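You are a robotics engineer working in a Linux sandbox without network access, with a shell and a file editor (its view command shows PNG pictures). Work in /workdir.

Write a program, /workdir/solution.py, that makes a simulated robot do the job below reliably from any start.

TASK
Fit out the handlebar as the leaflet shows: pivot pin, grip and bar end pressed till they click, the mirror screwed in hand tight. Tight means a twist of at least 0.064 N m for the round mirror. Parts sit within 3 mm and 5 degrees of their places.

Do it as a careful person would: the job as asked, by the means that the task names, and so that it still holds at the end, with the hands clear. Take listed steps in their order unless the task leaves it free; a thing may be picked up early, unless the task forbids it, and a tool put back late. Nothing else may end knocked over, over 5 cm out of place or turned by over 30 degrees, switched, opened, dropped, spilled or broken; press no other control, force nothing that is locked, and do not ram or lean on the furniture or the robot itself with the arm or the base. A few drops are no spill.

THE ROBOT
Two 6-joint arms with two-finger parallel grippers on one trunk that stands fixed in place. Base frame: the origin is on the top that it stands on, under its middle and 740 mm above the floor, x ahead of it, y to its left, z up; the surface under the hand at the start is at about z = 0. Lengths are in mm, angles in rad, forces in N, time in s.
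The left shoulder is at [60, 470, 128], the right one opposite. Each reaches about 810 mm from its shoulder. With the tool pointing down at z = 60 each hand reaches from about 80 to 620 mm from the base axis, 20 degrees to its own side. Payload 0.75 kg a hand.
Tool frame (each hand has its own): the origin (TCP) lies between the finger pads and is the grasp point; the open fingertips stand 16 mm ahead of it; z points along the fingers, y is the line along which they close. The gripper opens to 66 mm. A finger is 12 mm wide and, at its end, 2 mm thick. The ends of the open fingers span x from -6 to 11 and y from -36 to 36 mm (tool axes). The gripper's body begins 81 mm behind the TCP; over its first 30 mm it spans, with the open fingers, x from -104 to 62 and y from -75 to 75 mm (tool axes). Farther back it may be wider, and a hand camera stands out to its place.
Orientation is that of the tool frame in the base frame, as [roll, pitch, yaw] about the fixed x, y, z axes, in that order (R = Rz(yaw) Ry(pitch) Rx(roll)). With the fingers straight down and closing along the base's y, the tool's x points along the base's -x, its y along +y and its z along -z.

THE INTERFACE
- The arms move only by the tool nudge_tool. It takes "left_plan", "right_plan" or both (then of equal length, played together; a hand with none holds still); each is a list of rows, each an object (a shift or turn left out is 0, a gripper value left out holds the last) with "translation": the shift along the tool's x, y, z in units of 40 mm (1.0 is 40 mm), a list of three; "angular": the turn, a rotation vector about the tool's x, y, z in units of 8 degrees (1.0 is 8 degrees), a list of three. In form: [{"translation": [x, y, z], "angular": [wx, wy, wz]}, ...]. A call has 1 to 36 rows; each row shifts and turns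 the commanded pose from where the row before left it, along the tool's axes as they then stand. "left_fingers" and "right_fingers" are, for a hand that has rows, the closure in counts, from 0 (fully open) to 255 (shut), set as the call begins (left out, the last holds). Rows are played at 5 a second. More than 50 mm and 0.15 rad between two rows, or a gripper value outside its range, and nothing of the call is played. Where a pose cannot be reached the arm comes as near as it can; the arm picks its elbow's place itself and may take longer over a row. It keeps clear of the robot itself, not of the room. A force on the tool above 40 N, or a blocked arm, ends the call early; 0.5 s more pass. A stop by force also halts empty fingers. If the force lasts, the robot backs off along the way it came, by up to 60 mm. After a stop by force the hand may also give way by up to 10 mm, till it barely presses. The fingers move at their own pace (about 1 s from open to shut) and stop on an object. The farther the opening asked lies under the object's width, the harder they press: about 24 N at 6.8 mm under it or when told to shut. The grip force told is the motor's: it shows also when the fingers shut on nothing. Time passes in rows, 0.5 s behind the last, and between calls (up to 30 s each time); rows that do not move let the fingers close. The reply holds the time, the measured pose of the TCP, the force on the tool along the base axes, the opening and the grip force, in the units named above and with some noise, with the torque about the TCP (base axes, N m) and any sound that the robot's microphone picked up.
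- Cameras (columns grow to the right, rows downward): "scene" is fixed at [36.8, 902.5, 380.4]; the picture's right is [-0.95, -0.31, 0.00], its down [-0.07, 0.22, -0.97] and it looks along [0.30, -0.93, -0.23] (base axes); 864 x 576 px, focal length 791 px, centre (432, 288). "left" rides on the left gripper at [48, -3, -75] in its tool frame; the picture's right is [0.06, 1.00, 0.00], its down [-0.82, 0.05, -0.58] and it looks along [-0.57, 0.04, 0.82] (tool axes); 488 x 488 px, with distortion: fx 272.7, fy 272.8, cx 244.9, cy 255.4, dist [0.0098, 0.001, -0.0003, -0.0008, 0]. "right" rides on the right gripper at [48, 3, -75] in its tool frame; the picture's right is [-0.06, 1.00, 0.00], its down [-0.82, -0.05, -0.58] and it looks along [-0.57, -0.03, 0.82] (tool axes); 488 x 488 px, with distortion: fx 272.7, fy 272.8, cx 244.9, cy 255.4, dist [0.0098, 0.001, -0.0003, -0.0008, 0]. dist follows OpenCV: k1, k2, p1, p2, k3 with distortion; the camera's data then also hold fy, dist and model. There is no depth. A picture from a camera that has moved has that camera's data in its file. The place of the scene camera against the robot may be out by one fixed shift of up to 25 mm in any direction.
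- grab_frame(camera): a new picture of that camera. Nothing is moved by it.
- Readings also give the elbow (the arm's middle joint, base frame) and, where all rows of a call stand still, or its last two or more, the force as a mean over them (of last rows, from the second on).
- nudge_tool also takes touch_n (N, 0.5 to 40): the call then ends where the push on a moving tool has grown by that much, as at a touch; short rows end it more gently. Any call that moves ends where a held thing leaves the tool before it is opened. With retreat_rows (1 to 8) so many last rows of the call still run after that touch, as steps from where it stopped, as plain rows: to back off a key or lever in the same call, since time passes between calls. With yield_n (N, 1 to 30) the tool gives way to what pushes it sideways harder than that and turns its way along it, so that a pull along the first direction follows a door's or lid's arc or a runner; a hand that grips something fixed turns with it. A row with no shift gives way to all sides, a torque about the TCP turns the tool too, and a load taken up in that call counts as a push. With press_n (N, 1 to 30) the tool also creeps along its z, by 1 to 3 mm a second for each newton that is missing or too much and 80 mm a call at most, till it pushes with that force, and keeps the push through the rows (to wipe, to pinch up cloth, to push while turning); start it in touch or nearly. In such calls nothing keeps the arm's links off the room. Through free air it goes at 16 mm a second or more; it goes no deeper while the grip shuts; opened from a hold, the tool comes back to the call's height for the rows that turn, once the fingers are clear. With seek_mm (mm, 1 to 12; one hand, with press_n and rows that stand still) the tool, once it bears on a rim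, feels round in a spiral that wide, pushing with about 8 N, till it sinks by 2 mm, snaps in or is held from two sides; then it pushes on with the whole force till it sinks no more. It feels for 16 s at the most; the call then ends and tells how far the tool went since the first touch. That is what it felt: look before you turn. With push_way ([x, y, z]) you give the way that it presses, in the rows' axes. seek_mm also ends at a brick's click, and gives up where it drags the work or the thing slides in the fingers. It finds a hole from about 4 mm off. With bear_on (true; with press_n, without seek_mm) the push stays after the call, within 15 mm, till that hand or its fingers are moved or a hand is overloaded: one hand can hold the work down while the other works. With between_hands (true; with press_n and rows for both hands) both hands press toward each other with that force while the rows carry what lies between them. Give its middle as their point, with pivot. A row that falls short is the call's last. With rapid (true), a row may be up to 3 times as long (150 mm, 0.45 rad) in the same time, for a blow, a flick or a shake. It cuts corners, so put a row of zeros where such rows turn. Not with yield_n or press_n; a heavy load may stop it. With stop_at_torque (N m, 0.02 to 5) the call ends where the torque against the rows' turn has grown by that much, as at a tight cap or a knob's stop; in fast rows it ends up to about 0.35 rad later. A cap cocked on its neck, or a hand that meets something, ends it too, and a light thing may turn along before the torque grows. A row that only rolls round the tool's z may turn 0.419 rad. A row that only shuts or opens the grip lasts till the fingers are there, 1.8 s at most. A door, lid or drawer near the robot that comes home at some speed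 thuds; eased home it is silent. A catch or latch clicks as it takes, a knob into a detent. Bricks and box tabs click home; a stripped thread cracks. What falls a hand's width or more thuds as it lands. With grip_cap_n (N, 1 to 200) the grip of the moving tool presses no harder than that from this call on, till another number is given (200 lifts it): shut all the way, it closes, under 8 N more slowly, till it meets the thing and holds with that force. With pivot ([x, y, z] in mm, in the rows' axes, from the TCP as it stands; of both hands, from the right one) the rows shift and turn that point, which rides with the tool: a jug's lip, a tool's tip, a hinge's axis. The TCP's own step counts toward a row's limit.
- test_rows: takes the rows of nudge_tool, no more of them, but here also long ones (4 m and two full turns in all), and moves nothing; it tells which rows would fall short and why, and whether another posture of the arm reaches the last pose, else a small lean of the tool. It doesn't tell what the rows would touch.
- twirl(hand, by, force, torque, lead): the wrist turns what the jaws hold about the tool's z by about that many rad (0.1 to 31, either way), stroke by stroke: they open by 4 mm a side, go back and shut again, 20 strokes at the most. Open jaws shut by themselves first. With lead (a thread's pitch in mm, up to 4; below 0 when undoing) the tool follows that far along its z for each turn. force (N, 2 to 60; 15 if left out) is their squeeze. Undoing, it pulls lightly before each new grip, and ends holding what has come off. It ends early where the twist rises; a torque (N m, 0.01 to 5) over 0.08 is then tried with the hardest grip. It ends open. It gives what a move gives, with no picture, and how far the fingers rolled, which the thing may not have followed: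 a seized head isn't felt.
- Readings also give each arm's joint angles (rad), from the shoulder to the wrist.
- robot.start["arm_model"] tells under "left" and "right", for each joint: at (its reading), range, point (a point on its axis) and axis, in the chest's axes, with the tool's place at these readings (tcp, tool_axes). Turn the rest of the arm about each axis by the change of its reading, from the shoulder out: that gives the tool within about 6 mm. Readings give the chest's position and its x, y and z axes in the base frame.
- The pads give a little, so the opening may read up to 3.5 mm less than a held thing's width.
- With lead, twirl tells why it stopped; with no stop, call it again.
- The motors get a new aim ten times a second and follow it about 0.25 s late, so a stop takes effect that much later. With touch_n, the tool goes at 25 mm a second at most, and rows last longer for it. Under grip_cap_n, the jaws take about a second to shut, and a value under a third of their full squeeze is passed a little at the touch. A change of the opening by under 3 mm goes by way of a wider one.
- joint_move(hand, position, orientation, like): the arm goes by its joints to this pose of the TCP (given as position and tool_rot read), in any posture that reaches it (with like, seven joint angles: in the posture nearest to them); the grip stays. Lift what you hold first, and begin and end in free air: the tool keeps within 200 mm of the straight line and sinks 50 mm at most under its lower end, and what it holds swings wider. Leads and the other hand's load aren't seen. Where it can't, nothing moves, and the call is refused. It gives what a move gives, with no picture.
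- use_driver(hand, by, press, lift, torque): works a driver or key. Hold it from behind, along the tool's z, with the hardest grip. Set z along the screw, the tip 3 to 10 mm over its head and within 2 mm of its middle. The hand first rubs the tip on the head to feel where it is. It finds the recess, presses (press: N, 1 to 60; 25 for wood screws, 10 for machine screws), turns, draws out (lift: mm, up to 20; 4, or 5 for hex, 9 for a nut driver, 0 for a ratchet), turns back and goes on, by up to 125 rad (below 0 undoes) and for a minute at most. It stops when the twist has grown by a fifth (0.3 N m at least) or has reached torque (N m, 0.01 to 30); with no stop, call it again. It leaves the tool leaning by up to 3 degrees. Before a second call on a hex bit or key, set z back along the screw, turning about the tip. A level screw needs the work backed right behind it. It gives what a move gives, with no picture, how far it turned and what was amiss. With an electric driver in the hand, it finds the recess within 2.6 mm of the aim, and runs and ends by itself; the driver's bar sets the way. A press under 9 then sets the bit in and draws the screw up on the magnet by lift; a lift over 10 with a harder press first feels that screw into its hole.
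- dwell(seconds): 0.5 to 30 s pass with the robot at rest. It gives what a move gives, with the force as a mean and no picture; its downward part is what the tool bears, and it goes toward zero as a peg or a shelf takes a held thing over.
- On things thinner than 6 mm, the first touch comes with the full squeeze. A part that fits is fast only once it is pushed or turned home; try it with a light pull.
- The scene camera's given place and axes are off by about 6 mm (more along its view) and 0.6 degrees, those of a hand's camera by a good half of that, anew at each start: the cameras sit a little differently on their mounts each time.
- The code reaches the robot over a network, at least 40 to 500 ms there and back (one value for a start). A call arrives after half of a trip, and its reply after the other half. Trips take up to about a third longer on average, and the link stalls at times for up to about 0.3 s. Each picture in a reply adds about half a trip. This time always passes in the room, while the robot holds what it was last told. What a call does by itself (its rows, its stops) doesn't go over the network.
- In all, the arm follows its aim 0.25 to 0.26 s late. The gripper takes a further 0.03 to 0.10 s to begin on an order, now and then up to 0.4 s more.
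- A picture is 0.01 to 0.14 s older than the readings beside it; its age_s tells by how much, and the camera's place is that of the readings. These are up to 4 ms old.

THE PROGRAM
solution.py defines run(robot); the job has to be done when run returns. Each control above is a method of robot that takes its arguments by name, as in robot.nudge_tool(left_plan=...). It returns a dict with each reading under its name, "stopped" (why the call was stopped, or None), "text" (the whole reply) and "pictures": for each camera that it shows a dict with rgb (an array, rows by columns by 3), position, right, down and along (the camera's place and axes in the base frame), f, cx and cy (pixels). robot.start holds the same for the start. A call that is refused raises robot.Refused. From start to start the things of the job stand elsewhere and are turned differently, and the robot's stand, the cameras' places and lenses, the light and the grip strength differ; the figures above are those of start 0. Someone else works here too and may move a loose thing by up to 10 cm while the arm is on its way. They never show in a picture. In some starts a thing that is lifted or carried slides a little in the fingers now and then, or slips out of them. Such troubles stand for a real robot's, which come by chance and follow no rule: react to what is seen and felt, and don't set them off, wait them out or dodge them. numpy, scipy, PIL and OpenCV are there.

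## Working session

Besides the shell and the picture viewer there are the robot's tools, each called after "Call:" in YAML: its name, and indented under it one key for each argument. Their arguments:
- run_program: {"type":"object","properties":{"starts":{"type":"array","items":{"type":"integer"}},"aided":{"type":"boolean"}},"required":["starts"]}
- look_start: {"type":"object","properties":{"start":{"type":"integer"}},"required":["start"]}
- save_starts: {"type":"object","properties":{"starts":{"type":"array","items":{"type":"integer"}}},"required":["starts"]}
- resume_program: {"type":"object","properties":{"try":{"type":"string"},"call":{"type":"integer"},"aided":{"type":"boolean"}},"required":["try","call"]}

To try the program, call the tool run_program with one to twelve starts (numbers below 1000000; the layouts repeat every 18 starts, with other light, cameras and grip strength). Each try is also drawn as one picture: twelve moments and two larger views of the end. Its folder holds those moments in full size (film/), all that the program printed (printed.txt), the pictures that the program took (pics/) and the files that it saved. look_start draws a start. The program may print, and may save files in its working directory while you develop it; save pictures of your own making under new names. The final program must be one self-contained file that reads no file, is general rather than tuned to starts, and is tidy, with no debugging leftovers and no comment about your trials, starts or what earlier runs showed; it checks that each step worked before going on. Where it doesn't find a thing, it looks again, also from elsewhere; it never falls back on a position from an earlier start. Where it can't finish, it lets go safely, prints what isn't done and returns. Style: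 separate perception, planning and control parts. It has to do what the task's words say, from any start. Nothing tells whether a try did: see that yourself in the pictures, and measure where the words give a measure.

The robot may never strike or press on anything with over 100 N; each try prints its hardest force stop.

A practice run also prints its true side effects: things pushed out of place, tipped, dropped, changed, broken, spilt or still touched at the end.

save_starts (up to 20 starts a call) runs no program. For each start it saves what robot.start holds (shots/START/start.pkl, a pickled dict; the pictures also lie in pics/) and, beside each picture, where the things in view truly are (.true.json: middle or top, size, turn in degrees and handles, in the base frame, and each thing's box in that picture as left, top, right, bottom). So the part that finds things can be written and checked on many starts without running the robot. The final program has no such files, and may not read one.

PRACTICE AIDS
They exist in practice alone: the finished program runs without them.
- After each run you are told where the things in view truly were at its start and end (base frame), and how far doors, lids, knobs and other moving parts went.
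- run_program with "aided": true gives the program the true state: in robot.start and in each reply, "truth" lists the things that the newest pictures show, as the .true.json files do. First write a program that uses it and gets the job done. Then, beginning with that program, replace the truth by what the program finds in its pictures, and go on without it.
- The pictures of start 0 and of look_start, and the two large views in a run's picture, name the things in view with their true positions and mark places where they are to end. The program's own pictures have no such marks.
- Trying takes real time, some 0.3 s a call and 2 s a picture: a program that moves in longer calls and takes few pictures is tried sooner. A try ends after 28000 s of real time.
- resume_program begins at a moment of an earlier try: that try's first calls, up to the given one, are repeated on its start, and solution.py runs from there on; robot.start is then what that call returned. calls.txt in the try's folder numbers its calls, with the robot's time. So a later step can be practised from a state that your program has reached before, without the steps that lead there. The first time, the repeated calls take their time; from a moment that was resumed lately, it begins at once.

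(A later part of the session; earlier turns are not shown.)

```bash
cd /workdir; sed -n 1,60p src/b_shapes.py; cat src/g_control.py; grep -v "call " runs/025_start14/log.txt | grep -n -i -E "lever|pin" | head -70 | cut -c1-260
```

```text
# ======================================================================================
# The things of the job
# ======================================================================================
# Stub frame: origin under the middle of the plate, x along the bar to its free end, y to the
# lever's side. Each part is drawn the way round that it sits on the stub.

BAR_Z, BAR_END = 85.7, 100.3
BOSS = np.array([-74.0, 0.0, 113.3])
PIN_HOLE = np.array([-72.05, 36.1, 95.9])
BOARD_TOP = 8.7
MIRROR_HEAD = 122.9


def stub_shape():
    bar = (0, 0, BAR_Z)
    bolts = [lathe(2, [(105.7, 5.7), (110.1, 5.7)], "brass", at=(-119.1, y, 0), sides=6, trust=0.3)
             for y in (-13, 13)]
    return [
        box((-140, 140), (-60, 60), (0, 14), "navy"),
        *bolts,
        box((-134.9, -103.3), (-19.7, 19.7), (14, 105.7), "navy", bevel=1.2),
        rod(0, -103.3, -87.6, 10.5, "steel", at=bar, trust=0.3),
        rod(0, -26, 68.8, 10.5, "steel", at=bar, trust=0.5),
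        rod(0, 68.8, BAR_END, 9.9, "steel", at=bar, trust=0.5),
        box((-87.6, -60.3), (-16.5, 26.4), (70.2, 99.6), "black", bevel=1.2),
        rod(2, 99.6, BOSS[2], 9.45, "black", at=BOSS * (1, 1, 0)),
        hole(2, BOSS[2], 1, 4.2, at=BOSS * (1, 1, 0)),
        box((-88, -58.2), (26.4, 48), (89.9, 95.9), "black"),
        box((-88, -58.2), (26.4, 48), (75.5, 81.2), "black"),
        box((-88, -81.7), (26.4, 48), (81.2, 89.9), "black"),
        hole(2, PIN_HOLE[2], 1, 3.05, at=PIN_HOLE * (1, 1, 0)),
        lathe(0, [(-56, 20.85), (-53.15, 23.7), (-28.85, 23.7), (-26, 20.85)], "black", at=bar),
        box((-48.9, -33), (-12.1, 3.9), (108, 113.5), "red", bevel=1),
        rod(1, -27.5, -22, 4.9, "yellow", at=(-41, 0, 82.2))]


def lever_shape():
    path = [(29.7, 14.7), (48.9, 24.9), (75.8, 25.4), (112.3, 23.9), (140.6, 28.9)]
    return [box((-8.9, 13.7), (-9.0, 10.2), (-3.9, 3.9), "steel"),
            hole(2, 3.9, 1, 3.25), hole(2, -3.9, -1, 3.25),
            prism([(13.7, -4.1), (33, 11.2), (27.8, 17.5), (13.7, 10.4)], (-3.5, 3.5), "steel"),
            *bent_rod(path, [4.15, 4.1, 4.4, 3.9, 4.3], [6.0] * 5, "steel"),
            ball((147.4, 30.6, 0), 7.7, "steel")]


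def pin_shape():
    return [rod(2, -16.5, 4.4, 2.9, "brass", trust=0.5),
            lathe(2, [(4.4, 6.4), (15.8, 6.4), (16.5, 5.7)], "brass"), hole(2, 16.5, 1, 5.7)]


def ring_shape():
    return [rod(0, -2.5, 2.5, 18, "blue"), hole(0, 2.5, 1, 12.4), hole(0, -2.5, -1, 12.4)]


def tube_shape():
    return [rod(0, -59.5, -54.6, 19, "cream"), rod(0, -54.6, 59.5, 13.5, "cream"),
            hole(0, -59.5, -1, 11.4), hole(0, 59.5, 1, 11.4)]


def grip_shape():
# ======================================================================================
# Control
# ======================================================================================

STIFFNESS = np.array([190.0, 300, 320, 70, 170, 16]) * 1000      # N mm / rad, for each joint
LANDING = 0.002                                                 # scatter of a joint that stick-slips to rest
MAX_ROWS = 36
FULL_GRIP = 200


class Setback(Exception):
    """Something did not go as meant; the step is to be looked at and tried again."""


def dead_band(side, joints):
    """The middle and the half width of the commands, less the reading, at which each joint stays put."""
    links = posture(side, joints)
    drop = jacobian(side, joints, links.tool[:3, 3] - 110 * links.tool[:3, 2])[2]
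    elbow = UPPER_ARM * np.sin(joints[1] + ELBOW_OFFSET)
    upper = np.array([2.6, 1.8 - 0.019 * elbow, 0, 1.9, 3.2, 2.3])
    lower = np.array([-2.6, -25.6 + 0.015 * drop[1] - 0.072 * elbow, -12.7, -1.9, -3.6, -1.4])
    return ((upper + lower) / 2 + drop * (0, 0, 0, 0.083, 0.047, 0)) / 1000, (upper - lower) / 2000


class Hand:
    """Moves one arm's tool to true poses, making up for sag and for the joints' friction."""

    def __init__(self, rig, side):
        self.rig, self.side, self.arm = rig, side, rig.world.arms[side]
        self.command, self.command_known = self.arm.reading, False
        self.lean = np.zeros(6)         # where in its dead band each joint's command stands, -1 to 1
        self.trim = np.zeros(6)

    @property
    def pose(self):
        return self.arm.pose

    def joints_for(self, tool):
        return solve_joints(self.side, self.arm.reading_for(tool))

    def aim(self, joints, force=(0, 0, 0)):
        """The command that brings the joints to these readings and pushes with a force there."""
        middle, half = dead_band(self.side, joints)
        push = jacobian(self.side, joints)[:3].T @ force / STIFFNESS
        return posture(self.side, joints + middle + self.trim + self.lean * half + push).tool

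    def aims_along(self, path, force=(0, 0, 0)):
        aims, before = [], self.arm.joints
        for tool in path:
            joints = self.joints_for(tool)
            self.lean = np.clip(self.lean + (joints - before) / LANDING, -1, 1)
            aims.append(self.aim(joints, force))
            before = joints
        return aims

    def rows(self, aims):
        """Relative rows that lead the command through these poses."""
        rows = []
        for aim in aims:
            step = step_between(self.command, aim)
            count = int(max(np.linalg.norm(step[:3]) / 48, np.linalg.norm(step[3:]) / 0.145)) + 1
            poses = [blend(self.command, aim, i / count) for i in range(count + 1)]
            for step in map(step_between, poses, poses[1:]):
                rows.append({"translation": (step[:3] / 40).tolist(), "angular": (step[3:] / (8 * DEG)).tolist()})
            self.command = aim
        return rows

    def lose_command(self):
        self.command, self.command_known = self.arm.reading, False
        self.lean[:] = 0

    def fix_command(self):
        """Rows are relative, so after a stop the command is set to a known pose again, in free air."""
        if not self.command_known:
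            self.lean[:] = 0
            self.command, self.command_known = self.aim(self.arm.joints), True
            self.rig.call("joint_move", hand=self.side, position=self.command[:3, 3].tolist(),
                          orientation=Rotation.from_matrix(self.command[:3, :3]).as_euler("xyz").tolist(),
                          like=list(self.rig.reply[self.side + "_joint angles"]))

    def rest(self, joints):
        """The command in the middle of the dead band, at which the arm neither creeps nor presses."""
        self.lean[:] = 0
        return self.aim(joints)

    def follow(self, path, pace=32.0, force=None, **options):
        """Runs along true poses, so many mm a row. With a force, it is still pushing at the end."""
        path = paced([self.pose, *path], pace)
        aims = self.aims_along(path, np.zeros(3) if force is None else force)
        aims.append(aims[-1])
        if force is None:
            aims.append(self.rest(self.joints_for(path[-1])))
        self.rig.play({self: aims}, **options)

    def travel(self, path):
        self.trim *= 0.5
        self.fix_command()
        self.follow(path)

    def line(self, goal, pace=12.0, **options):
        self.follow(straight_path(self.pose, goal, pace / 2), pace, **options)

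    def relax(self):
        self.rig.play({self: [self.rest(self.arm.joints)]})

    def settle(self, goal, frame=None, within=0.7, turn=DEG, tries=4):
        """Brings a frame on the tool to its goal in free air, by short pulses of the fewest joints."""
        frame = goal if frame is None else frame
        weights = np.kron(np.eye(2), frame[:3, :3].T) / np.r_[np.ones(3) * within, np.ones(3) * turn][:, None]
        for _ in range(tries):
            wanted = self.joints_for(goal) - self.arm.joints
            point = frame[:3, 3] - goal[:3, 3] + self.arm.reading[:3, 3]
            effect = weights @ jacobian(self.side, self.arm.joints, point)
            if np.abs(effect @ wanted).max() < 1:
                return True
            change = cheapest_change(effect, wanted)
            target = self.arm.joints + change
            self.lean = np.sign(change)
            self.rig.play({self: [self.aim(target)] * 2 + [self.rest(target)]})
            self.trim += np.clip(0.25 * (target - self.arm.joints), -0.001, 0.001) * (change != 0)
        return False

    def grip(self, width, cap=FULL_GRIP):
        counts = int(np.clip(round(255 * (1 - width / OPEN)), 0, 255))
        self.rig.play({self: [self.command]}, **{self.side + "_fingers": counts}, grip_cap_n=cap)


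def cheapest_change(effect, wanted):
    """The joint steps that leave the least error, given that each joint that moves lands with scatter."""
    best, miss = (np.inf, None), effect @ wanted
    for moved in itertools.product((False, True), repeat=6):
        moved, change = np.array(moved), np.zeros(6)
        if moved.any():
            change[moved] = np.linalg.lstsq(effect[:, moved], miss, rcond=None)[0]
            cost = np.sum((effect @ change - miss) ** 2) + LANDING ** 2 * np.sum(effect[:, moved] ** 2)
            best = min(best, (cost, change), key=lambda option: option[0])
    return best[1]


def paced(path, pace):
    """Poses about a pace apart along a path, closer together where it starts and ends."""
    steps = np.array(list(map(step_between, path, path[1:])))
    lengths = np.maximum(np.linalg.norm(steps[:, :3], axis=1), 200 * np.linalg.norm(steps[:, 3:], axis=1)) + 1e-6
    marks = np.cumsum(lengths)
    count = int(marks[-1] / pace) + 1
    shares = np.r_[0.5, np.ones(count - 1), 0.5] if count > 1 else np.ones(1)
    at = np.cumsum(shares) / shares.sum() * marks[-1]
    index = np.minimum(np.searchsorted(marks, at), len(marks) - 1)
    return [path[i] @ step_pose(steps[i] * (1 - (marks[i] - mark) / lengths[i])) for i, mark in zip(index, at)]


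class Rig:
    """The link to the robot. Every reply goes to the world's estimate."""

    def __init__(self, robot):
        self.robot, self.reply = robot, robot.start
        self.world = World(robot.start)
        self.hands = {side: Hand(self, side) for side in SHOULDERS}
        self.clicked = False

    def call(self, control, **arguments):
        try:
            self.reply = getattr(self.robot, control)(**arguments)
        except self.robot.Refused as refusal:
            for hand in self.hands.values():
                hand.lose_command()
            raise Setback(f"the robot refused a move ({refusal})") from refusal
        for arm in self.world.arms.values():
            arm.take(self.reply)
        self.clicked |= "snap" in str(self.reply.get("heard"))
        return self.reply

    def play(self, aims, **options):
        """Leads the commands of one hand or both through their poses."""
        plans = {hand: hand.rows(poses) for hand, poses in aims.items()}
        count = max(map(len, plans.values()))
        for plan in plans.values():
            plan += [{"translation": [0, 0, 0]}] * (count - len(plan))
        for first in range(0, count, MAX_ROWS):
            rows = {hand.side + "_plan": plan[first:first + MAX_ROWS] for hand, plan in plans.items()}
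            reply = self.call("nudge_tool", **rows, **options)
            if reply["stopped"] or "out of reach" in reply["text"]:
                for hand in plans:
                    hand.lose_command()
                raise Setback(f"a move ended early ({reply['stopped'] or 'out of reach'})")

    def pictures(self, *sides):
        """New views, taken with the arms at rest and freshly read."""
        self.call("dwell", seconds=0.5)
        taken = [self.robot.grab_frame(camera=side)["pictures"][side] for side in sides]
        return {side: self.world.view(side, picture) for side, picture in zip(sides, taken)}


5:[7 18s]   sightings 007_l lever board ['0.72 [309. 297.] r0', '0.22 [309. 297.] r0']
6:[7 21s]   sightings 007_r lever board ['0.21 [ 617. -208.] r0', '0.21 [ 582. -177.] r0', '0.20 [ 586. -181.] r0']
13:[12 39s]   see 012_r lever board OK sup 0.95 n 122 like 0.78  moved [-4.3 -3.4  5.4] [-0.1  0.4  0.2]
20:[12 43s] > find brake lever
23:[15 55s]   sightings 015_l brake lever ['0.79 [195. 303.] r0', '0.44 [165. 301.] r0', '0.34 [161. 305.] r1']
24:[15 55s] > confirm brake lever
26:[18 67s]   sightings 018_l brake lever ['0.70 [194. 301.] r0', '0.34 [155. 312.] r0', '0.25 [153. 314.] r1']
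27:[18 67s]   see 018_l brake lever OK sup 0.79 n 209 like 0.79  moved [ 0.5  0.5 -1.9] [-1.5  0.9 -0.9]
28:[18 67s] > find pivot pin
31:[21 75s]   sightings 021_l pivot pin ['0.78 [465. 197.] r0', '0.48 [489. 182.] r2', '0.46 [483. 185.] r1']
32:[21 75s] > confirm pivot pin
34:[24 89s]   sightings 024_l pivot pin ['0.38 [458. 201.] r0', '0.16 [450. 198.] r2', '0.13 [466. 221.] r1']
35:[28 100s]   sightings 028_l pivot pin ['0.90 [465. 206.] r0', '0.57 [475. 214.] r1', '0.42 [483. 220.] r2']
36:[28 100s]   see 028_l pivot pin OK sup 0.90 n 43 like 0.99  moved [-4.1 -2.6  0.7] [ 0.  -0.1 -0. ]
49:[49 148s] > locate brake lever
50:[49 148s] > study brake lever
52:[52 158s]   see 052_l brake lever OK sup 0.77 n 199 like 0.71  moved [-0.3 -0.4 -0.6] [ 1.1 -1.3 -0.2]
53:[52 158s] > pick_up brake lever
54:[52 158s] > take left brake lever
55:[52 158s] > hover left brake lever
57:[55 163s]   see 055_l brake lever OK sup 0.70 n 200 like 0.93  moved [0.1 0.6 0.4] [ 0.9  0.5 -0.4]
60:[63 173s] > enter left brake lever
61:[63 173s] > present left brake lever
62:[65 183s] > post_observer left brake lever
65:[69 195s]   see 069_r brake lever OK sup 0.89 n 81 like 0.51  moved [ 0.5  0.1 -0.8] [3.1 0.7 0.1]
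66:[69 195s]   see 069_l brake lever OK sup 0.71 n 119 like 0.94  moved [-0.8 -0.2 -0.4] [0.1 0.3 0.5]
67:[69 195s] watched True brake lever d 42.7 aside [ 0.3  0.  -2.4] ang [3.5 1.1 0.4] F [4. 3. 0.] w 8.6
68:[69 195s] > line_up left brake lever
71:[73 201s]   see 073_r brake lever OK sup 0.86 n 77 like 0.47  moved [ 0.2  0.1 -0. ] [ 0.2  0.  -0. ]
72:[73 201s]   see 073_l brake lever OK sup 0.71 n 113 like 0.94  moved [-0.1  0.1  0. ] [-0.2 -0.  -0.1]
73:[73 201s] watched True brake lever d 29.6 aside [ 2.4  0.  -3.5] ang [-0.   0.3  7.6] F [-2. -2. -3.] w 8.6
77:[81 210s]   see 081_r brake lever OK sup 0.86 n 82 like 0.49  moved [0.2 0.  0. ] [0.2 0.  0. ]
78:[81 211s]   see 081_l brake lever OK sup 0.70 n 114 like 0.94  moved [-0.3 -0.  -0. ] [-0.1 -0.1 -0. ]
79:[81 211s] watched True brake lever d 25.2 aside [3.6 0.  1.3] ang [ 0.5 -0.1  7.8] F [6. 4. 1.] w 8.6
83:[88 218s]   see 088_r brake lever OK sup 0.86 n 83 like 0.49  moved [0.2 0.  0.2] [ 0.1  0.2 -0. ]
84:[88 218s]   see 088_l brake lever OK sup 0.70 n 117 like 0.94  moved [-0.1 -0.   0.1] [-0.  0.  0.]
85:[88 218s] watched True brake lever d 24.2 aside [3.2 0.  1.8] ang [0.4 0.3 7.8] F [-3. -2. -2.] w 8.6
86:[89 220s] adv to 15.9 f 2 brake lever d 20.5 aside [ 1.9  0.  -0.3] ang [ 0.7 -0.4  7.9] F [13. 14.  2.] w 8.6
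87:[89 220s] wiggle brake lever
88:[90 226s] wiggled brake lever d 15.3 aside [ 3.6  0.  -1.1] ang [-0.6  0.2  7.6] F [ 3.  2. -4.] w 8.6
89:[91 227s] adv to 14.9 f 2 brake lever d 11.3 aside [ 3.8  0.  -0.7] ang [-0.4  0.   6.7] F [14.  8.  1.] w 8.6
92:[94 231s]   see 094_r brake lever OK sup 0.84 n 58 like 0.43  moved [0.5 0.  0.2] [ 0.1 -0.1  0. ]
93:[94 231s]   see 094_l brake lever OK sup 0.68 n 118 like 0.92  moved [-0.   0.1  0.1] [-0.6 -0.7 -0.2]
94:[94 231s]   see 094_r brake lever OK sup 0.86 n 57 like 0.42 S moved [ 0.9 -0.6  0.7] [-0.1  0.1  0.6]
95:[94 231s]   see 094_l brake lever OK sup 0.73 n 120 like 0.87  moved [-0.   1.4 -1. ] [-0.9 -2.  -1.3]
96:[94 231s] watched True brake lever d 11.1 aside [ 4.2  0.  -0.5] ang [-0.8 -0.9  6.3] F [13.  8. -0.] w 8.6
97:[94 231s] > drive left brake lever
98:[95 235s] adv to 4.1 f 2 brake lever d 0.5 aside [ 1.3  0.  -0.5] ang [-0.  0.  0.] F [13.  9.  0.] w 8.6
101:[98 238s]   see 098_r brake lever OK sup 0.87 n 35 like 0.45  moved [-0.   0.   0.3] [0. 0. 0.]
102:[98 238s]   see 098_l brake lever OK sup 0.66 n 120 like 0.95  moved [ 0.2 -0.5  0.5] [0.3 0.2 0.5]
103:[98 238s]   see 098_r brake lever OK sup 0.89 n 37 like 0.44 S moved [ 0.1 -0.7  0.7] [0.1 0.5 0.7]
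104:[98 238s]   see 098_l brake lever OK sup 0.68 n 115 like 0.97  moved [-0.4 -0.1  0.1] [ 0.1 -0.2  0. ]
105:[98 238s]   see 098_r brake lever OK sup 0.90 n 40 like 0.38 S moved [ 5.3 -8.1  6.1] [-2.8  3.9  7.4]
106:[98 238s]   see 098_l brake lever OK sup 0.70 n 118 like 0.94 S moved [-2.3  9.6 -6. ] [ 3.2 -5.1 -7.9]
107:[98 238s] watched True brake lever d -0.4 aside [0.9 0.  0. ] ang [0.1 0.2 0.1] F [ 8.  5. -1.] w 8.6
108:[98 238s] > let_go left brake lever
112:[105 247s]   see 105_r brake lever OK sup 0.86 n 47 like 0.47  moved [-0.4 -1.1 -0.3] [ 0.6  1.4 -0.8]
113:[105 247s]   see 105_l brake lever OK sup 0.72 n 155 like 0.98  moved [ 0.8  1.2 -1.1] [2.  1.  0.8]
114:[105 247s] STEP fit the brake lever True sim 196 s cpu 44 s
115:[105 247s]   TRUE brake lever [ 2.9 51.  82. ] yaw 0.0 tilt 2 stub [253.0, -9.0, 57.0] -89.0
117:[105 247s] > locate pivot pin
118:[105 247s] > study pivot pin
119:[108 254s]   see 108_l pivot pin OK sup 0.93 n 44 like 0.90  moved [-2.9 -1.4  2.3] [ 0.4 -0.5 -0. ]
120:[108 254s] > pick_up pivot pin
121:[108 254s] > take left pivot pin
122:[108 254s] > hover left pivot pin
123:[111 260s]   see 111_l pivot pin OK sup 0.83 n 48 like 0.84  moved [ 0.1 -0.9  0.9] [-0.   0.2  0.1]
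126:[117 268s] > enter left pivot pin
127:[117 268s] > present left pivot pin
128:[118 272s] > post_observer left pivot pin
```

```bash
cd /workdir; cat dev/hooks.py; grep -n "def refind" -A32 src/e_detect.py
```

```text
# ---------------- development hooks (never part of the final program) ----------------
import os, pickle, time as _time, io
np.set_printoptions(suppress=True, linewidth=200, precision=2)
_LOG = open('log.txt', 'w'); _N = [0]; _T0 = _time.time(); _TRUTH = {}
def log(*a):
    print('[%d %ds]' % (_N[0], _time.time() - _T0), *a, file=_LOG, flush=True)
def say(*a):
    print('[%d]' % _N[0], *a); log(*a)
_USUAL = tuple(a + b for a in ('left_', 'right_') for b in ('position', 'tool_rot', 'wrist_force', 'torque', 'gripper_width', 'finger_force', 'joint angles', 'elbow', 'mean force')) + ('time_s', 'chest', 'left joints allow', 'right joints allow', 'head pan', 'hardest press', 'stops so far')
class _Robot:
    def __init__(s, robot): s._r = robot; s.start = robot.start; s.Refused = robot.Refused; _note(robot.start)
    def __getattr__(s, name):
        def f(**kw):
            r = getattr(s._r, name)(**kw); _N[0] += 1; _note(r)
            extra = [l for l in r['text'].splitlines() if not l.startswith(_USUAL) and l.strip()] if name != 'grab_frame' else []
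            keys = {k: v for k, v in r.items() if not k.startswith(_USUAL) and k not in ('text', 'pictures', 'truth') and v is not None}
            if extra: say('REPLY', name, str(extra)[:200])
            if name != 'grab_frame': log('   call', name, 'L', r['left_position'], r['left_wrist_force'], r['left_gripper_width'], 'R', r['right_position'], r['right_wrist_force'], r['right_gripper_width'], 't', r['time_s'])
            return r
        return f
def _note(r):
    for t in r.get('truth') or []: _TRUTH[t['name']] = t
_NAMES = {'handlebar stub': STUB, 'lever board': LEVER_BOARD, 'grip board': GRIP_BOARD}
def put_truth(w):
    T = _TRUTH
    for n, k in _NAMES.items():
        if n in T: w.put(k, flat_pose(*T[n]['centre'][:2], T[n]['yaw'] * DEG), flat_spread(1, .5))
    for k, (b, p) in HOLDERS.items():
        if w[b].known: w.put(k, w[b].pose @ p, spread(1, .7), w[b])
    if 'pivot pin' in T: w.put(PIN, shift(*T['pivot pin']['centre']), spread([2, 2, .7], .2))
    if 'brake lever' in T:
        t = T['brake lever']; w.put(LEVER, flat_pose(*t['centre'][:2], t['yaw'] * DEG, t['centre'][2]) @ shift(-73, -14, 0), spread([3, 3, 2], [2 + t['tilt'] * .7, 1.5 + t['tilt'] * .3, 1.5]))
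    if 'handlebar leaflet' in T:
        t = T['handlebar leaflet']; w.put(LEAFLET, flat_pose(*t['centre'][:2], (t['yaw'] + 90) * DEG) @ shift(-96.5), flat_spread(3, 1))
def truth_of(*words):
    return [(t['name'], t['centre'], t.get('yaw'), t.get('tilt')) for n, t in _TRUTH.items() if any(w in n for w in words)]
os.makedirs('ov', exist_ok=True)
_view, _observe = World.view, World.observe
def _my_view(self, side, picture):
    v = _view(self, side, picture); v.tag = '%03d_%s' % (_N[0], side[0]); v.picture = picture
    v.overlay = cv2.resize((255 * (np.clip(v.rgb[..., ::-1], 0, 255) / 255) ** .75).astype('uint8'), None, fx=2, fy=2, interpolation=cv2.INTER_CUBIC); v.k = 0
    cv2.imwrite('ov/%s.jpg' % v.tag, v.overlay); _dump(v, self, side)
    return v
def _dump(v, w, side):
    pickle.dump(dict(side=side, picture={k: x for k, x in v.picture.items() if k != 'rgb'}, balance=w.arms[side].balance, mount=w.arms[side].mount,
                     arms={s: (a.pose, a.width, a.reading) for s, a in w.arms.items()}, bodies={k.name: b.pose for k, b in w.bodies.items() if b.known}), open('ov/%s.pkl' % v.tag, 'wb'))
def _my_observe(self, view, side, kind, *a, **kw):
    rel = lambda: inverse(self.arms[side].pose) @ self[kind].pose
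    before = rel(); fit = _observe(self, view, side, kind, *a, **kw)
    if fit.count:
        d = step_between(before, rel()); (kind in PARTS or kind is STUB or not fit.taken or np.abs(d[:3]).max() > 4) and log('  see', view.tag, kind.name, 'OK' if fit.taken else 'NO', 'sup %.2f n %d like %.2f' % (fit.support, fit.count, likeness(kind.shape, view, fit.pose)), 'S' * int(fit.searched), 'moved', d[:3].round(1), (d[3:] / DEG).round(1))
        self.aim(view, side, kind); e = outline(kind.shape, self[kind].pose, view, 3.0)
        colour = [(0, 255, 255), (255, 0, 255), (0, 255, 0), (0, 128, 255), (255, 255, 0)][view.k % 5] if fit.taken else (0, 0, 255); view.k += 1
        for u in (view.pixels(place(self[kind].pose, e.points)) + .5) * 2 - .5: cv2.circle(view.overlay, tuple(np.round(u * 16).astype(int)), 12, colour, -1, cv2.LINE_AA, 4)
        cv2.imwrite('ov/%s.jpg' % view.tag, view.overlay); _dump(view, self, side)
    return fit
World.view, World.observe = _my_view, _my_observe
class _P(pickle.Pickler):
    def persistent_id(s, o):
        if isinstance(o, Kind): return ('kind', o.name)
        if isinstance(o, _Robot): return ('robot', 0)
        if isinstance(o, type) and globals().get(o.__name__) is o: return ('class', o.__name__)
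def checkpoint(job, name):
    with open('ck_%s.pkl' % name, 'wb') as f: _P(f).dump((_N[0], job, {k: v for k, v in _TRUTH.items()}))
    log('checkpoint', name)
def restore(robot, run, name):
    class U(pickle.Unpickler):
        def persistent_load(s, p):
            if p[0] == 'kind': return next(k for k in globals().values() if isinstance(k, Kind) and k.name == p[1])
            return robot if p[0] == 'robot' else globals()[p[1]]
    _N[0], job, T = U(open('/workdir/runs/%s/ck_%s.pkl' % (run, name), 'rb')).load(); _TRUTH.update(T)
    for a in job.world.arms.values():
        was = a.reading; a.take(robot.start); log('restore diff', step_between(was, a.reading))
    return job
_settle = Hand.settle
def _my_settle(self, goal, point=None, *a, **kw):
    n = _N[0]; e0 = step_between(goal, self.pose); ok = _settle(self, goal, point, *a, **kw); e = step_between(goal, self.pose)
    log('  settle', self.side, ok, _N[0] - n, 'from', e0[:3].round(1), (e0[3:] / DEG).round(1), 'to', e[:3].round(1), (e[3:] / DEG).round(1), 'trim', (self.trim * 1e3).round(1)); return ok
Hand.settle = _my_settle

_DATA = []
_play = Rig.play
def _my_play(self, aims, **o):
    try: _play(self, aims, **o)
    finally:
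        for h in aims:
            if h.command_known: _DATA.append((h.side, h.command, h.arm.reading, h.arm.force, h.arm.torque))
        pickle.dump(_DATA, open('joints.pkl', 'wb'))
Rig.play = _my_play
def state(job, side, kind, note=''):
    d, a = job.offset(kind); rel = inverse(job.seat(kind)) @ job.world[kind].pose
    ang = rotation_vector(turn_between(kind.axis, rel[:3, :3] @ kind.axis)) if kind is not LEVER else rotation_vector(rel)
    arm = job.hands[side].arm
    log(note, kind.name, 'd %.1f' % d, 'aside', a.round(1), 'ang', (ang / DEG).round(1), 'F', (job.seat(kind)[:3, :3].T @ arm.force).round(0), 'w', arm.width)
def true_state(job, kind):
    n = [k for k in _TRUTH if kind.name in k]
    s = _TRUTH['handlebar stub']; S = flat_pose(*s['centre'][:2], s['yaw'] * DEG)
    for k in n: t = _TRUTH[k]; say('  TRUE', k, place(inverse(S), t['centre']).round(1), 'yaw', round(t['yaw'] - s['yaw'], 1), 'tilt', t.get('tilt'), 'stub', s['centre'], s['yaw'])
188:def refind(world, views, kind):
189-    """Refits a part. One that lies loose and shows poorly is taken to be where it shows better. True if seen."""
190-    support = world.track(views, kind, [spread(0.2, 0.2), spread(3, 4)])
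191-    if support < CLEAR_SUPPORT and world[kind].parent in (None, world[LEVER_BOARD], world[GRIP_BOARD]):
192-        best = best_sighting(world, views, kind, FAIR_MERIT)
193-        if best and best.support > support + 0.08:
194-            adopt(world, kind, best)
195-            return True
196-    return support > 0
197-
198-
199-def recognise(world, views, kind):
200-    """Finds a large thing in wide views, or checks it. Gives the sides whose cameras have seen it."""
201-    body, seen = world[kind], set()
202-    if not body.known:
203-        best = best_sighting(world, views, kind, WEAK_MERIT)
204-        if not best or best.merit < SURE_MERIT:
205-            body.lead = best.spot[:3, 3] if best else body.lead
206-            return seen
207-        adopt(world, kind, best)
208-        seen.add(best.side)
209-    for side in set(views) - seen if kind is not LEAFLET else ():
210-        fit = world.observe(views[side], side, kind)
211-        best = not fit.taken and fit.count > 80 and best_sighting(world, {side: views[side]}, kind, FAIR_MERIT)
212-        if best:
213-            step, expected = step_between(body.pose, best.pose), world.doubt(side, kind)[1]
214-            if step @ np.linalg.solve(expected + spread(4, 1.5), step) < 30:
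215-                fit = world.observe(views[side], side, kind, best.pose)
216-            elif best.merit >= SURE_MERIT:
217-                adopt(world, kind, best)
218-                fit.taken = True
219-        if fit.taken:
220-            seen.add(side)
```

```bash
cd /workdir; for d in runs/02[0-5]_start*; do t=$(grep -h "TRUE brake lever" $d/log.txt | head -1 | cut -c1-200 | sed 's/.*TRUE brake lever//; s/stub.*//'); w=$(grep -v "call " $d/log.txt | sed '/STEP fit the brake lever/q' | grep -E "adv to .* brake lever" | tail -1 | sed 's/.*adv/adv/'); p=$(grep -c "adv to .* pivot pin" $d/log.txt); [ -n "$t" ] && echo "$(basename $d) $t | $w | pinadv $p"; done; sed -n 188,223p src/e_detect.py >/dev/null; grep -n "def tool_for" -A14 src/f_plan.py; grep -n "def holds" -A45 src/f_plan.py
```

```text
022_start0  [-238.3  -36.3    6. ] yaw 195.0 tilt 1  |  | pinadv 0
022_start10  [ 9.  56.2 15. ] yaw 26.0 tilt 17  | adv to -0.5 f 2 brake lever d -3.7 aside [ 1.4  0.  -0.6] ang [-0.4  0.3 -0.3] F [16.  7.  1.] w 8.6 | pinadv 0
023_start0  [-232.   -11.9    6. ] yaw 190.0 tilt 1  |  | pinadv 0
023_start1  [-0.3 50.  83. ] yaw 0.0 tilt 2  | adv to 4.5 f 2 brake lever d 0.5 aside [-0.   0.  -0.2] ang [-0.3 -0.1 -0.2] F [ 4.  2. -3.] w 8.8 | pinadv 34
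023_start10  [ 2.3 49.1 82. ] yaw -1.0 tilt 2  | adv to -0.5 f 2 brake lever d -0.3 aside [1.2 0.  0.2] ang [ 0.2 -0.1 -0.2] F [12.  9.  0.] w 8.6 | pinadv 33
023_start3  [ 2.5 49.9 82. ] yaw -1.0 tilt 2  | adv to -0.5 f 2 brake lever d -0.3 aside [1.  0.  0.4] ang [-0.2 -0.  -0.3] F [15.  8.  1.] w 8.7 | pinadv 42
023_start5  [-366.6   57.6   14. ] yaw 213.0 tilt 177  |  | pinadv 0
023_start7  [ 1.4 49.8 82. ] yaw -1.0 tilt 2  | adv to -0.5 f 2 brake lever d -0.5 aside [1.1 0.  0.4] ang [ 0.2 -0.4 -0.5] F [13.  7.  0.] w 8.7 | pinadv 34
024_start11  [-0.4 50.1 83. ] yaw 0.0 tilt 2  | adv to -0.5 f 2 brake lever d -0.5 aside [-0.3  0.  -1. ] ang [-0.4  0.  -0.1] F [14.  8. -1.] w 9.0 | pinadv 4
024_start12  [-0.5 50.1 83. ] yaw 0.0 tilt 2  | adv to -0.5 f 2 brake lever d -0.6 aside [ 0.6  0.  -0.1] ang [ 0.1  0.1 -0.1] F [11. 11. -1.] w 8.8 | pinadv 4
024_start13  [ 0.5 50.1 83. ] yaw -1.0 tilt 2  | adv to -0.5 f 2 brake lever d -1.1 aside [0.4 0.  0.2] ang [ 0.1 -0.  -0.5] F [5. 5. 0.] w 8.6 | pinadv 7
024_start14  [ 0.9 50.  83. ] yaw -1.0 tilt 2  | adv to -0.5 f 2 brake lever d -0.3 aside [ 0.   0.  -0.6] ang [-0.1 -0.2 -0.3] F [16. 10.  2.] w 8.6 | pinadv 4
024_start15  [ 0.6 50.  82. ] yaw 0.0 tilt 2  | adv to -0.5 f 2 brake lever d 0.7 aside [-0.6  0.  -0.9] ang [-0.  -0.3 -0.4] F [13.  8.  0.] w 8.6 | pinadv 4
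024_start16  [ 2.9 50.2 82. ] yaw -1.0 tilt 2  | adv to -0.5 f 2 brake lever d -0.0 aside [0.5 0.  0.1] ang [-0.1 -0.  -0.5] F [11.  5. -1.] w 8.6 | pinadv 5
024_start17  [ 1.6 50.  82. ] yaw -1.0 tilt 2  | adv to -0.5 f 2 brake lever d 0.3 aside [ 1.2  0.  -0.4] ang [-0.1 -0.1 -0.5] F [13.  8.  1.] w 8.8 | pinadv 8
024_start2  [ 0.4 50.2 83. ] yaw 0.0 tilt 2  | adv to -0.5 f 2 brake lever d -0.1 aside [ 0.6  0.  -0.5] ang [ 0.2  0.1 -0.4] F [13.  7. -1.] w 8.7 | pinadv 4
024_start4  [ 2.  49.6 82. ] yaw 0.0 tilt 2  | adv to -0.5 f 2 brake lever d -0.9 aside [1.8 0.  0.5] ang [ 0.  -0.4 -0.2] F [12. 11.  1.] w 8.7 | pinadv 5
024_start6  [ 2.1 49.  82. ] yaw -1.0 tilt 2  | adv to -0.5 f 2 brake lever d -0.4 aside [1.  0.  0.1] ang [ 0.1 -0.2 -0.4] F [13.  9. -0.] w 8.8 | pinadv 4
024_start8  [ 1.4 49.8 82. ] yaw 0.0 tilt 2  | adv to -0.5 f 2 brake lever d 0.1 aside [1.1 0.  1.4] ang [ 0.1 -0.6 -0.2] F [12.  6. -0.] w 8.7 | pinadv 5
024_start9  [-0.2 49.6 83. ] yaw 0.0 tilt 2  | adv to -0.5 f 2 brake lever d 0.2 aside [-0.5  0.  -0.4] ang [ 0.1  0.2 -0.5] F [13.  5.  0.] w 8.8 | pinadv 4
025_start0  [ 1.8 49.2 82. ] yaw -1.0 tilt 2  | adv to -0.5 f 2 brake lever d -0.7 aside [ 1.4  0.  -0.3] ang [-0.1 -0.1 -0.5] F [16.  6. -1.] w 8.8 | pinadv 4
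025_start12  [ 0.4 50.1 83. ] yaw 0.0 tilt 2  | adv to -0.5 f 2 brake lever d -0.5 aside [-0.1  0.   0. ] ang [-0.1 -0.  -0.6] F [10.  9. -0.] w 8.8 | pinadv 4
025_start14  [ 2.9 51.  82. ] yaw 0.0 tilt 2  | adv to 4.1 f 2 brake lever d 0.5 aside [ 1.3  0.  -0.5] ang [-0.  0.  0.] F [13.  9.  0.] w 8.6 | pinadv 84
025_start2  [ 0.1 49.3 82. ] yaw 0.0 tilt 2  | adv to -0.5 f 2 brake lever d -0.6 aside [0.  0.  0.8] ang [-0.1 -0.  -0.3] F [13.  7. -0.] w 8.7 | pinadv 6
025_start4  [ 3.1 49.9 82. ] yaw -2.0 tilt 2  | adv to -0.5 f 2 brake lever d -0.8 aside [1.7 0.  0.8] ang [-0.2 -0.2 -0.4] F [10. 10.  1.] w 8.7 | pinadv 4
025_start5  [ 1.4 50.1 82. ] yaw -1.0 tilt 2  | adv to -0.5 f 2 brake lever d -0.5 aside [ 0.7  0.  -0.5] ang [-0.2  0.1 -0.2] F [12.  6.  0.] w 8.6 | pinadv 3
367:def tool_for(kind, target, in_hand, near):
368-    """The tool pose that puts a held part on a target; a free roll is set to keep the tool as it is."""
369-    if kind is not LEVER:
370-        now = (near @ in_hand)[:3, :3]
371-        target = pose(target[:3, 3], turn_between(now @ kind.axis, target[:3, :3] @ kind.axis) @ now)
372-    return target @ inverse(in_hand)
373-
374-
375-def stub_holds(end):
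376-    """Holds on the stub's post or on its bar, for sliding it over the mat."""
377-    options = []
378-    for roll in (0, -18, 18, -36, 36):
379-        turn = spin(EX, roll * DEG) @ DOWNWARD
380-        if end == "post":
381-            found = pinches([(-121, 0, 84)], 4, 39.4, (-40, -25, -10, 5, 20), -15, turn=turn)
198:def holds(kind):
199-    """The holds in which a part may be brought to its seat."""
200-    if kind is LEVER:
201-        return lever_holds(DOWNWARD)
202-    if kind is PIN:
203-        return pinches([(0, 0, 12.2)], 3.2, 12.8, (-55, -45, -30, -15, 0, 15, 30, 45, 55), 15, (0, None))
204-    if kind is RING:
205-        by_the_tips = pinches([(1.6, 0, -3.4)], 0, 36, (40, 45, 52), 24, (2, 2), pad=PAD_X)
206-        return pinches([(0, 0, 0)], 5, 36, (-30, -15, 0, 12, 24, 36, 50, 65), 24, (0, 1.5), pad=2) + by_the_tips
207-    if kind in (TUBE, GRIP):
208-        overlap, width = (7, 27) if kind is TUBE else (8, 34.2)
209-        return pinches([(5, 0, 0), (-10, 0, 0), (18, 0, 0)], overlap, width, range(-45, 46, 15), 10, (0, 1))
210-    if kind is PLUG:
211-        return [hold for overlap, cost in ((5.5, 0), (3.5, 0.7))
212-                for hold in pinches([(15, 0, 0)], overlap, 30.8, range(-30, 61, 15), 15, (cost, cost + 1))]
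213-    return pinches([(0, 1.2, MIRROR_HEAD)], 10, 19.4, (0,), 0, pad=0)
214-
215-
216-@functools.lru_cache(maxsize=None)
217-def passing_holds(kind):
218-    """The holds in which a part may be taken to lay it down elsewhere or to hand it over."""
219-    if kind is LEVER:
220-        return holds(kind) + lever_holds(np.eye(4))
221-    if kind is PIN:
222-        by_the_shank = pinches([(0, 0, -4), (0, 0, -11)], 2.5, 5.8, range(60, 136, 15), 90, (2, 2))
223-        return pinches([(0, 0, 10.5)], 3.2, 12.8, range(45, 136, 15), 90) + by_the_shank
224-    if kind is PLUG:
225-        return holds(kind) + pinches([(15, 0, 0)], 5.5, 30.8, (-45, -60, -90), -45)
226-    if kind is MIRROR:
227-        by_the_stem = pinches([(36, 0, 0), (62, 0, 0)], 4, 9, range(-45, 46, 15), -15)
228-        return [replace(hold, tool=spin(EZ, turn * DEG) @ spin(EY, -np.pi / 2) @ hold.tool)
229-                for turn in (-120, -90, -60, 60, 90, 120) for hold in by_the_stem]
230-    return holds(kind)
231-
232-
233-def rolls(kind, count):
234-    """Turns of a part about its axis."""
235-    return np.array([spin(kind.axis, angle) for angle in np.arange(count) * 2 * np.pi / count])
236-
237-
238-def vantages(target, distances, flattest):
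239-    """Camera poses all round a point: for each place, many ways to turn the camera roughly toward it."""
240-    places = itertools.product(distances, range(flattest, 90, 11), range(0, 360, 18))
241-    distance, height, bearing = np.array(list(places)).T
242-    upright = Rotation.from_euler("ZX", np.c_[bearing, -90 - height], degrees=True).as_matrix()
243-    angles = np.random.default_rng(0).uniform((-180, -30, -22), (180, -2, 22), (40 * len(upright), 3))
```

```bash
cd /workdir; grep -v "call " runs/025_start14/log.txt | sed -n '/> drive left pivot pin/,/PRINT/p' | head -40 | cut -c1-200; echo; grep -v "call " runs/025_start12/log.txt | sed -n '/> drive left brake lever/,/STEP fit the brake/p' | grep -v "see .* stub" | head -70 | cut -c1-200
```

```text
[138 307s] > drive left pivot pin
[139 309s] adv to 9.0 f 2 pivot pin d 15.4 aside [0.4 0.3 0. ] ang [ 0.3 -0.2  0. ] F [ 3.  2. 19.] w 11.6
[140 312s] adv to 12.4 f 6 pivot pin d 15.1 aside [0.3 0.4 0. ] ang [ 0.4 -0.4  0. ] F [ 5.  3. 19.] w 11.2
[141 315s] adv to 12.1 f 10 pivot pin d 14.0 aside [0.3 0.5 0. ] ang [ 0.2 -0.2  0. ] F [-6. -3. 11.] w 11.2
[142 318s] adv to 11.0 f 8 pivot pin d 13.4 aside [0.6 0.4 0. ] ang [ 0.2 -0.4  0. ] F [ 2.  1. 19.] w 11.6
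[143 320s] adv to 10.4 f 12 pivot pin d 12.9 aside [0.5 0.3 0. ] ang [ 0.  -0.4  0. ] F [ 6.  4. 23.] w 11.6
[144 322s] adv to 9.9 f 16 pivot pin d 12.4 aside [0.2 0.2 0. ] ang [ 0.2 -0.4  0. ] F [ 4.  1. 22.] w 11.6
[145 325s] adv to 9.4 f 20 pivot pin d 11.2 aside [0.2 0.3 0. ] ang [ 0.2 -0.4  0. ] F [ 2.  1. 22.] w 11.6
[146 327s] adv to 8.2 f 18 pivot pin d 11.0 aside [0.1 0.3 0. ] ang [ 0.2 -0.4  0. ] F [ 1. -0. 21.] w 11.6
[147 330s] adv to 8.0 f 22 pivot pin d 10.9 aside [0.2 0.3 0. ] ang [ 0.2 -0.4  0. ] F [-2. -1. 21.] w 11.6
[150 335s]   see 150_r handlebar stub OK sup 0.80 n 422 like 0.71  moved [ 0.1 -0.1 -0. ] [-0. -0. -0.]
[150 335s]   see 150_l handlebar stub OK sup 0.82 n 482 like 0.75  moved [ 0.  -0.   0.2] [-0.  -0.1 -0.1]
[150 335s]   see 150_l lever board NO sup 0.97 n 31 like 0.63  moved [0. 0. 0.] [0. 0. 0.]
[150 335s]   see 150_r pivot pin OK sup 0.74 n 16 like 0.42  moved [0.  0.  2.7] [0.1 0.4 0. ]
[150 335s]   see 150_l pivot pin OK sup 0.81 n 47 like 0.85  moved [ 1.  -0.1  0.1] [ 0.2  0.1 -0. ]
[150 335s] watched True pivot pin d 13.4 aside [-0.1  1.1  0. ] ang [-0.4 -0.   0. ] F [-2. -1. 21.] w 11.6
[150 335s] > let_go left pivot pin
[152 339s] > draw_back left
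[157 345s]   see 157_r handlebar stub OK sup 0.79 n 420 like 0.73  moved [0.1 0.  0. ] [ 0. -0.  0.]
[157 345s]   see 157_l handlebar stub OK sup 0.84 n 447 like 0.81  moved [-0.2 -0.2 -0.1] [-0.1  0.   0. ]
[157 345s]   see 157_r pivot pin OK sup 0.81 n 35 like 0.73  moved [0.5 0.4 2.8] [ 0.5  0.3 -0. ]
[157 346s]   see 157_l pivot pin OK sup 0.78 n 45 like 0.71  moved [-2.  -0.5  0.3] [-0.1 -1.   0. ]
[157 346s] PRINT fit the pivot pin: the pivot pin is not home
[171 370s] > drive left pivot pin
[172 373s] adv to 9.4 f 2 pivot pin d 15.3 aside [2. 1. 0.] ang [ 0.5 -0.7  0. ] F [ 6.  3. 18.] w 11.6
[173 376s] adv to 8.3 f 2 pivot pin d 14.9 aside [3.1 1.6 0. ] ang [ 0.6 -0.9  0. ] F [ 3.  0. 16.] w 11.6
[174 378s] adv to 11.9 f 6 pivot pin d 15.0 aside [2.4 1.4 0. ] ang [ 0.5 -0.7  0. ] F [ 6.  2. 17.] w 11.6
[175 382s] adv to 12.0 f 10 pivot pin d 15.0 aside [1.  0.8 0. ] ang [ 0.2 -0.6  0. ] F [ 0. -1. 14.] w 11.6
[176 385s] adv to 12.0 f 14 pivot pin d 14.3 aside [0.7 0.5 0. ] ang [ 0.1 -0.5  0. ] F [ 1.  1. 20.] w 11.6
[177 387s] adv to 11.3 f 18 pivot pin d 13.2 aside [0.1 0.2 0. ] ang [ 0.2 -0.4  0. ] F [ 4.  1. 22.] w 11.6
[178 390s] adv to 10.2 f 16 pivot pin d 12.9 aside [0.2 0.2 0. ] ang [ 0.3 -0.3  0. ] F [-2. -1. 16.] w 11.6
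[179 393s] adv to 9.9 f 20 pivot pin d 12.8 aside [0.3 0.1 0. ] ang [ 0.3 -0.3  0. ] F [ 1. -1. 22.] w 11.6
[180 395s] adv to 9.8 f 24 pivot pin d 12.0 aside [ 0.1 -0.1  0. ] ang [ 0.3 -0.2  0. ] F [-2. -2. 20.] w 11.6
[183 399s]   see 183_r handlebar stub OK sup 0.79 n 419 like 0.71  moved [ 0.2 -0.1 -0.1] [-0. -0. -0.]
[183 400s]   see 183_l handlebar stub OK sup 0.76 n 445 like 0.76  moved [-0.3 -0.1  0. ] [-0.   0.2 -0.1]
[183 400s]   see 183_l lever board NO sup 0.93 n 26 like 0.37  moved [0. 0. 0.] [0. 0. 0.]
[183 400s]   see 183_r pivot pin NO sup 0.26 n 10 like 0.31  moved [0. 0. 0.] [0. 0. 0.]
[183 400s]   see 183_l pivot pin OK sup 0.93 n 45 like 0.87  moved [ 0.3 -0.9  2.5] [ 0.4 -0.  -0. ]
[183 400s] watched True pivot pin d 14.2 aside [0.6 0.4 0. ] ang [0.2 0.2 0. ] F [-2. -2. 21.] w 11.6
[183 400s] > let_go left pivot pin

[106 279s] > drive left brake lever
[107 283s] adv to 4.9 f 2 brake lever d 1.6 aside [ 1.3  0.  -0.2] ang [-0.2 -0.2 -0.5] F [ 9.  8. -0.] w 8.8
[108 284s] adv to -0.5 f 2 brake lever d -0.9 aside [0.4 0.  0.2] ang [ 0.1 -0.3 -0.6] F [ 8.  7. -1.] w 8.8
[111 289s]   see 111_r lever board NO sup 0.90 n 35 like 0.60  moved [0. 0. 0.] [0. 0. 0.]
[111 289s]   see 111_l grip board NO sup 0.98 n 27 like 0.70  moved [0. 0. 0.] [0. 0. 0.]
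[111 289s]   see 111_r brake lever OK sup 0.82 n 102 like 0.44  moved [-0.1  0.4 -0.4] [ 1.4 -0.  -0.2]
[111 289s]   see 111_l brake lever OK sup 0.78 n 176 like 0.90  moved [0.3 0.2 0.1] [-0.8 -0.1 -0.1]
[111 289s] watched True brake lever d 0.1 aside [ 0.6  0.  -0.1] ang [ 0.7 -0.6 -1.1] F [ 7.  7. -1.] w 8.8
[111 289s] > let_go left brake lever
[113 293s] > draw_back left
[118 300s]   see 118_r lever board NO sup 0.92 n 35 like 0.57  moved [0. 0. 0.] [0. 0. 0.]
[118 300s]   see 118_r brake lever OK sup 0.62 n 123 like 0.51  moved [-1.   0.7  3.9] [ 2.7 -0.1 -3. ]
[118 300s]   see 118_l brake lever OK sup 0.70 n 150 like 0.80  moved [-1.6 -1.4  0.4] [0.  1.5 3.1]
[118 300s]   see 118_r brake lever OK sup 0.65 n 126 like 0.51 S moved [-1.4  2.2  3.9] [ 2.7 -0.7 -4.7]
[118 300s]   see 118_l brake lever OK sup 0.68 n 150 like 0.79  moved [-1.7 -3.   1.3] [0.2 2.4 4.6]
[118 300s] PRINT fit the brake lever: the brake lever is not home
[118 300s] > recover
[122 308s]   see 122_r lever board NO sup 0.89 n 38 like 0.51  moved [0. 0. 0.] [0. 0. 0.]
[122 308s] > locate brake lever
[122 308s] > study brake lever
[125 315s]   see 125_l brake lever OK sup 0.83 n 119 like 0.91  moved [ 1.2 -0.1 -1.5] [-0.7  2.5 -0. ]
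[125 315s] > pick_up brake lever
[125 316s] > take left brake lever
[125 316s] > hover left brake lever
[128 321s]   see 128_l brake lever OK sup 0.82 n 149 like 0.95  moved [ 0.7  0.4 -1.2] [-0. -0.  0.]
[130 324s]   settle left True 0 from [ 0.2  0.8 -0.9] [-0.1  0.  -0. ] to [ 0.2  0.8 -0.9] [-0.1  0.  -0. ] trim [-0.2  0.  -0.1 -0.1  0.2 -0.3]
[132 327s]   settle left True 1 from [-0.6  1.3  0.4] [-0.2 -0.1 -0. ] to [0.6 0.5 0.1] [ 0.1  0.2 -0. ] trim [-0.2  0.  -0.1 -0.7 -0.3 -0.3]
[133 328s] > drive left brake lever
[134 331s] adv to -0.5 f 2 brake lever d 0.1 aside [0.5 0.  1.4] ang [ 0.2 -0.2 -0.4] F [10.  8.  0.] w 8.8
[137 336s]   see 137_r lever board NO sup 0.91 n 36 like 0.55  moved [0. 0. 0.] [0. 0. 0.]
[137 336s]   see 137_l grip board NO sup 0.98 n 24 like 0.71  moved [0. 0. 0.] [0. 0. 0.]
[137 336s]   see 137_r brake lever OK sup 0.78 n 104 like 0.44  moved [ 0.6 -0.3 -2.3] [ 0.9 -0.4  0.4]
[137 336s]   see 137_l brake lever OK sup 0.74 n 175 like 0.89  moved [ 0.3 -0.3  0.8] [-2.3 -0.2  0.4]
[137 336s] watched True brake lever d -0.9 aside [1.3 0.  0.1] ang [-1.3 -0.8  0.3] F [ 8.  7. -1.] w 8.8
[137 336s] > let_go left brake lever
[139 340s] > draw_back left
[144 347s]   see 144_r lever board NO sup 0.90 n 35 like 0.56  moved [0. 0. 0.] [0. 0. 0.]
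[144 348s]   see 144_r brake lever OK sup 0.68 n 128 like 0.51  moved [-0.3  1.5  4.6] [ 3.1  0.5 -3.3]
[144 348s]   see 144_l brake lever OK sup 0.66 n 150 like 0.80  moved [-1.5 -0.9  0.2] [-0.1  1.3  2.8]
[144 348s]   see 144_r brake lever OK sup 0.67 n 133 like 0.54 S moved [-0.3  5.9  3.4] [ 2.8 -0.8 -6.8]
[144 348s]   see 144_l brake lever NO sup 0.35 n 156 like 0.50  moved [0. 0. 0.] [0. 0. 0.]
[144 348s] PRINT fit the brake lever: the brake lever is not home
[144 348s] > recover
[148 355s]   see 148_r lever board NO sup 0.84 n 38 like 0.53  moved [0. 0. 0.] [0. 0. 0.]
[148 356s] > locate brake lever
[148 356s] > study brake lever
[151 363s]   see 151_l brake lever OK sup 0.73 n 113 like 0.85  moved [ 0.9 -1.4 -1.1] [-0.7  0.7  0.4]
[151 363s] > pick_up brake lever
[151 364s] > take left brake lever
[151 364s] > hover left brake lever
[155 380s]   see 155_l brake lever OK sup 0.78 n 144 like 0.89  moved [ 0.9  0.5 -0.8] [-0.7 -0.2  0.2]
[157 384s]   settle left True 0 from [ 0.5 -0.9 -0.7] [0.2 0.3 0.1] to [ 0.5 -0.9 -0.7] [0.2 0.3 0.1] trim [-0.1  0.  -0.  -0.2 -0.1 -0.1]
[159 387s]   settle left True 1 from [-0.7 -0.5 -2.1] [ 0.1  0.1 -0. ] to [-0.   0.   0.2] [0.1 0.4 0. ] trim [-0.1  0.  -0.4 -0.4  0.4  0.1]
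[160 388s] > drive left brake lever
[161 391s] adv to -0.5 f 2 brake lever d -0.6 aside [0.7 0.  2. ] ang [ 0.1 -0.2 -0.2] F [9. 7. 0.] w 8.8
[164 396s]   see 164_r lever board NO sup 0.88 n 38 like 0.52  moved [0. 0. 0.] [0. 0. 0.]
[164 396s]   see 164_r brake lever OK sup 0.76 n 106 like 0.66  moved [-0.8 -0.2  2.8] [4.1 1.4 0.3]
[164 396s]   see 164_l brake lever OK sup 0.62 n 128 like 0.60  moved [ 0.   0.  -0.1] [0.5 0.1 0.1]
[164 396s]   see 164_r brake lever OK sup 0.75 n 106 like 0.67 S moved [-0.5 -0.6  2.3] [7.8 2.1 0.6]
[164 397s]   see 164_l brake lever OK sup 0.61 n 124 like 0.58  moved [-0.4  0.4 -0.4] [ 0.1 -0.1 -0.2]
[164 397s]   see 164_r brake lever OK sup 0.69 n 104 like 0.58 S moved [-1.1 -0.8 -1.1] [17.3  3.1  1.5]
[164 397s]   see 164_l brake lever OK sup 0.65 n 117 like 0.69  moved [ 2.  -0.   0.6] [-1.3 -0.4 -0.4]
[164 397s] watched True brake lever d -0.5 aside [-0.9  0.   4.5] ang [4.5 1.2 0.1] F [8. 7. 0.] w 8.8
[164 397s] > let_go left brake lever
[166 403s] > draw_back left
[171 409s]   see 171_r lever board NO sup 0.82 n 39 like 0.50  moved [0. 0. 0.] [0. 0. 0.]
[171 409s]   see 171_r brake lever OK sup 0.69 n 123 like 0.48  moved [ 0.2 -0.3 -0.1] [-0.3  0.9  0.1]
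[171 409s]   see 171_l brake lever OK sup 0.75 n 146 like 0.87  moved [ 1.5 -0.7  0.7] [0.1 0.2 0.5]
[171 409s] PRINT fit the brake lever: the brake lever is not home
[171 409s] > recover
```

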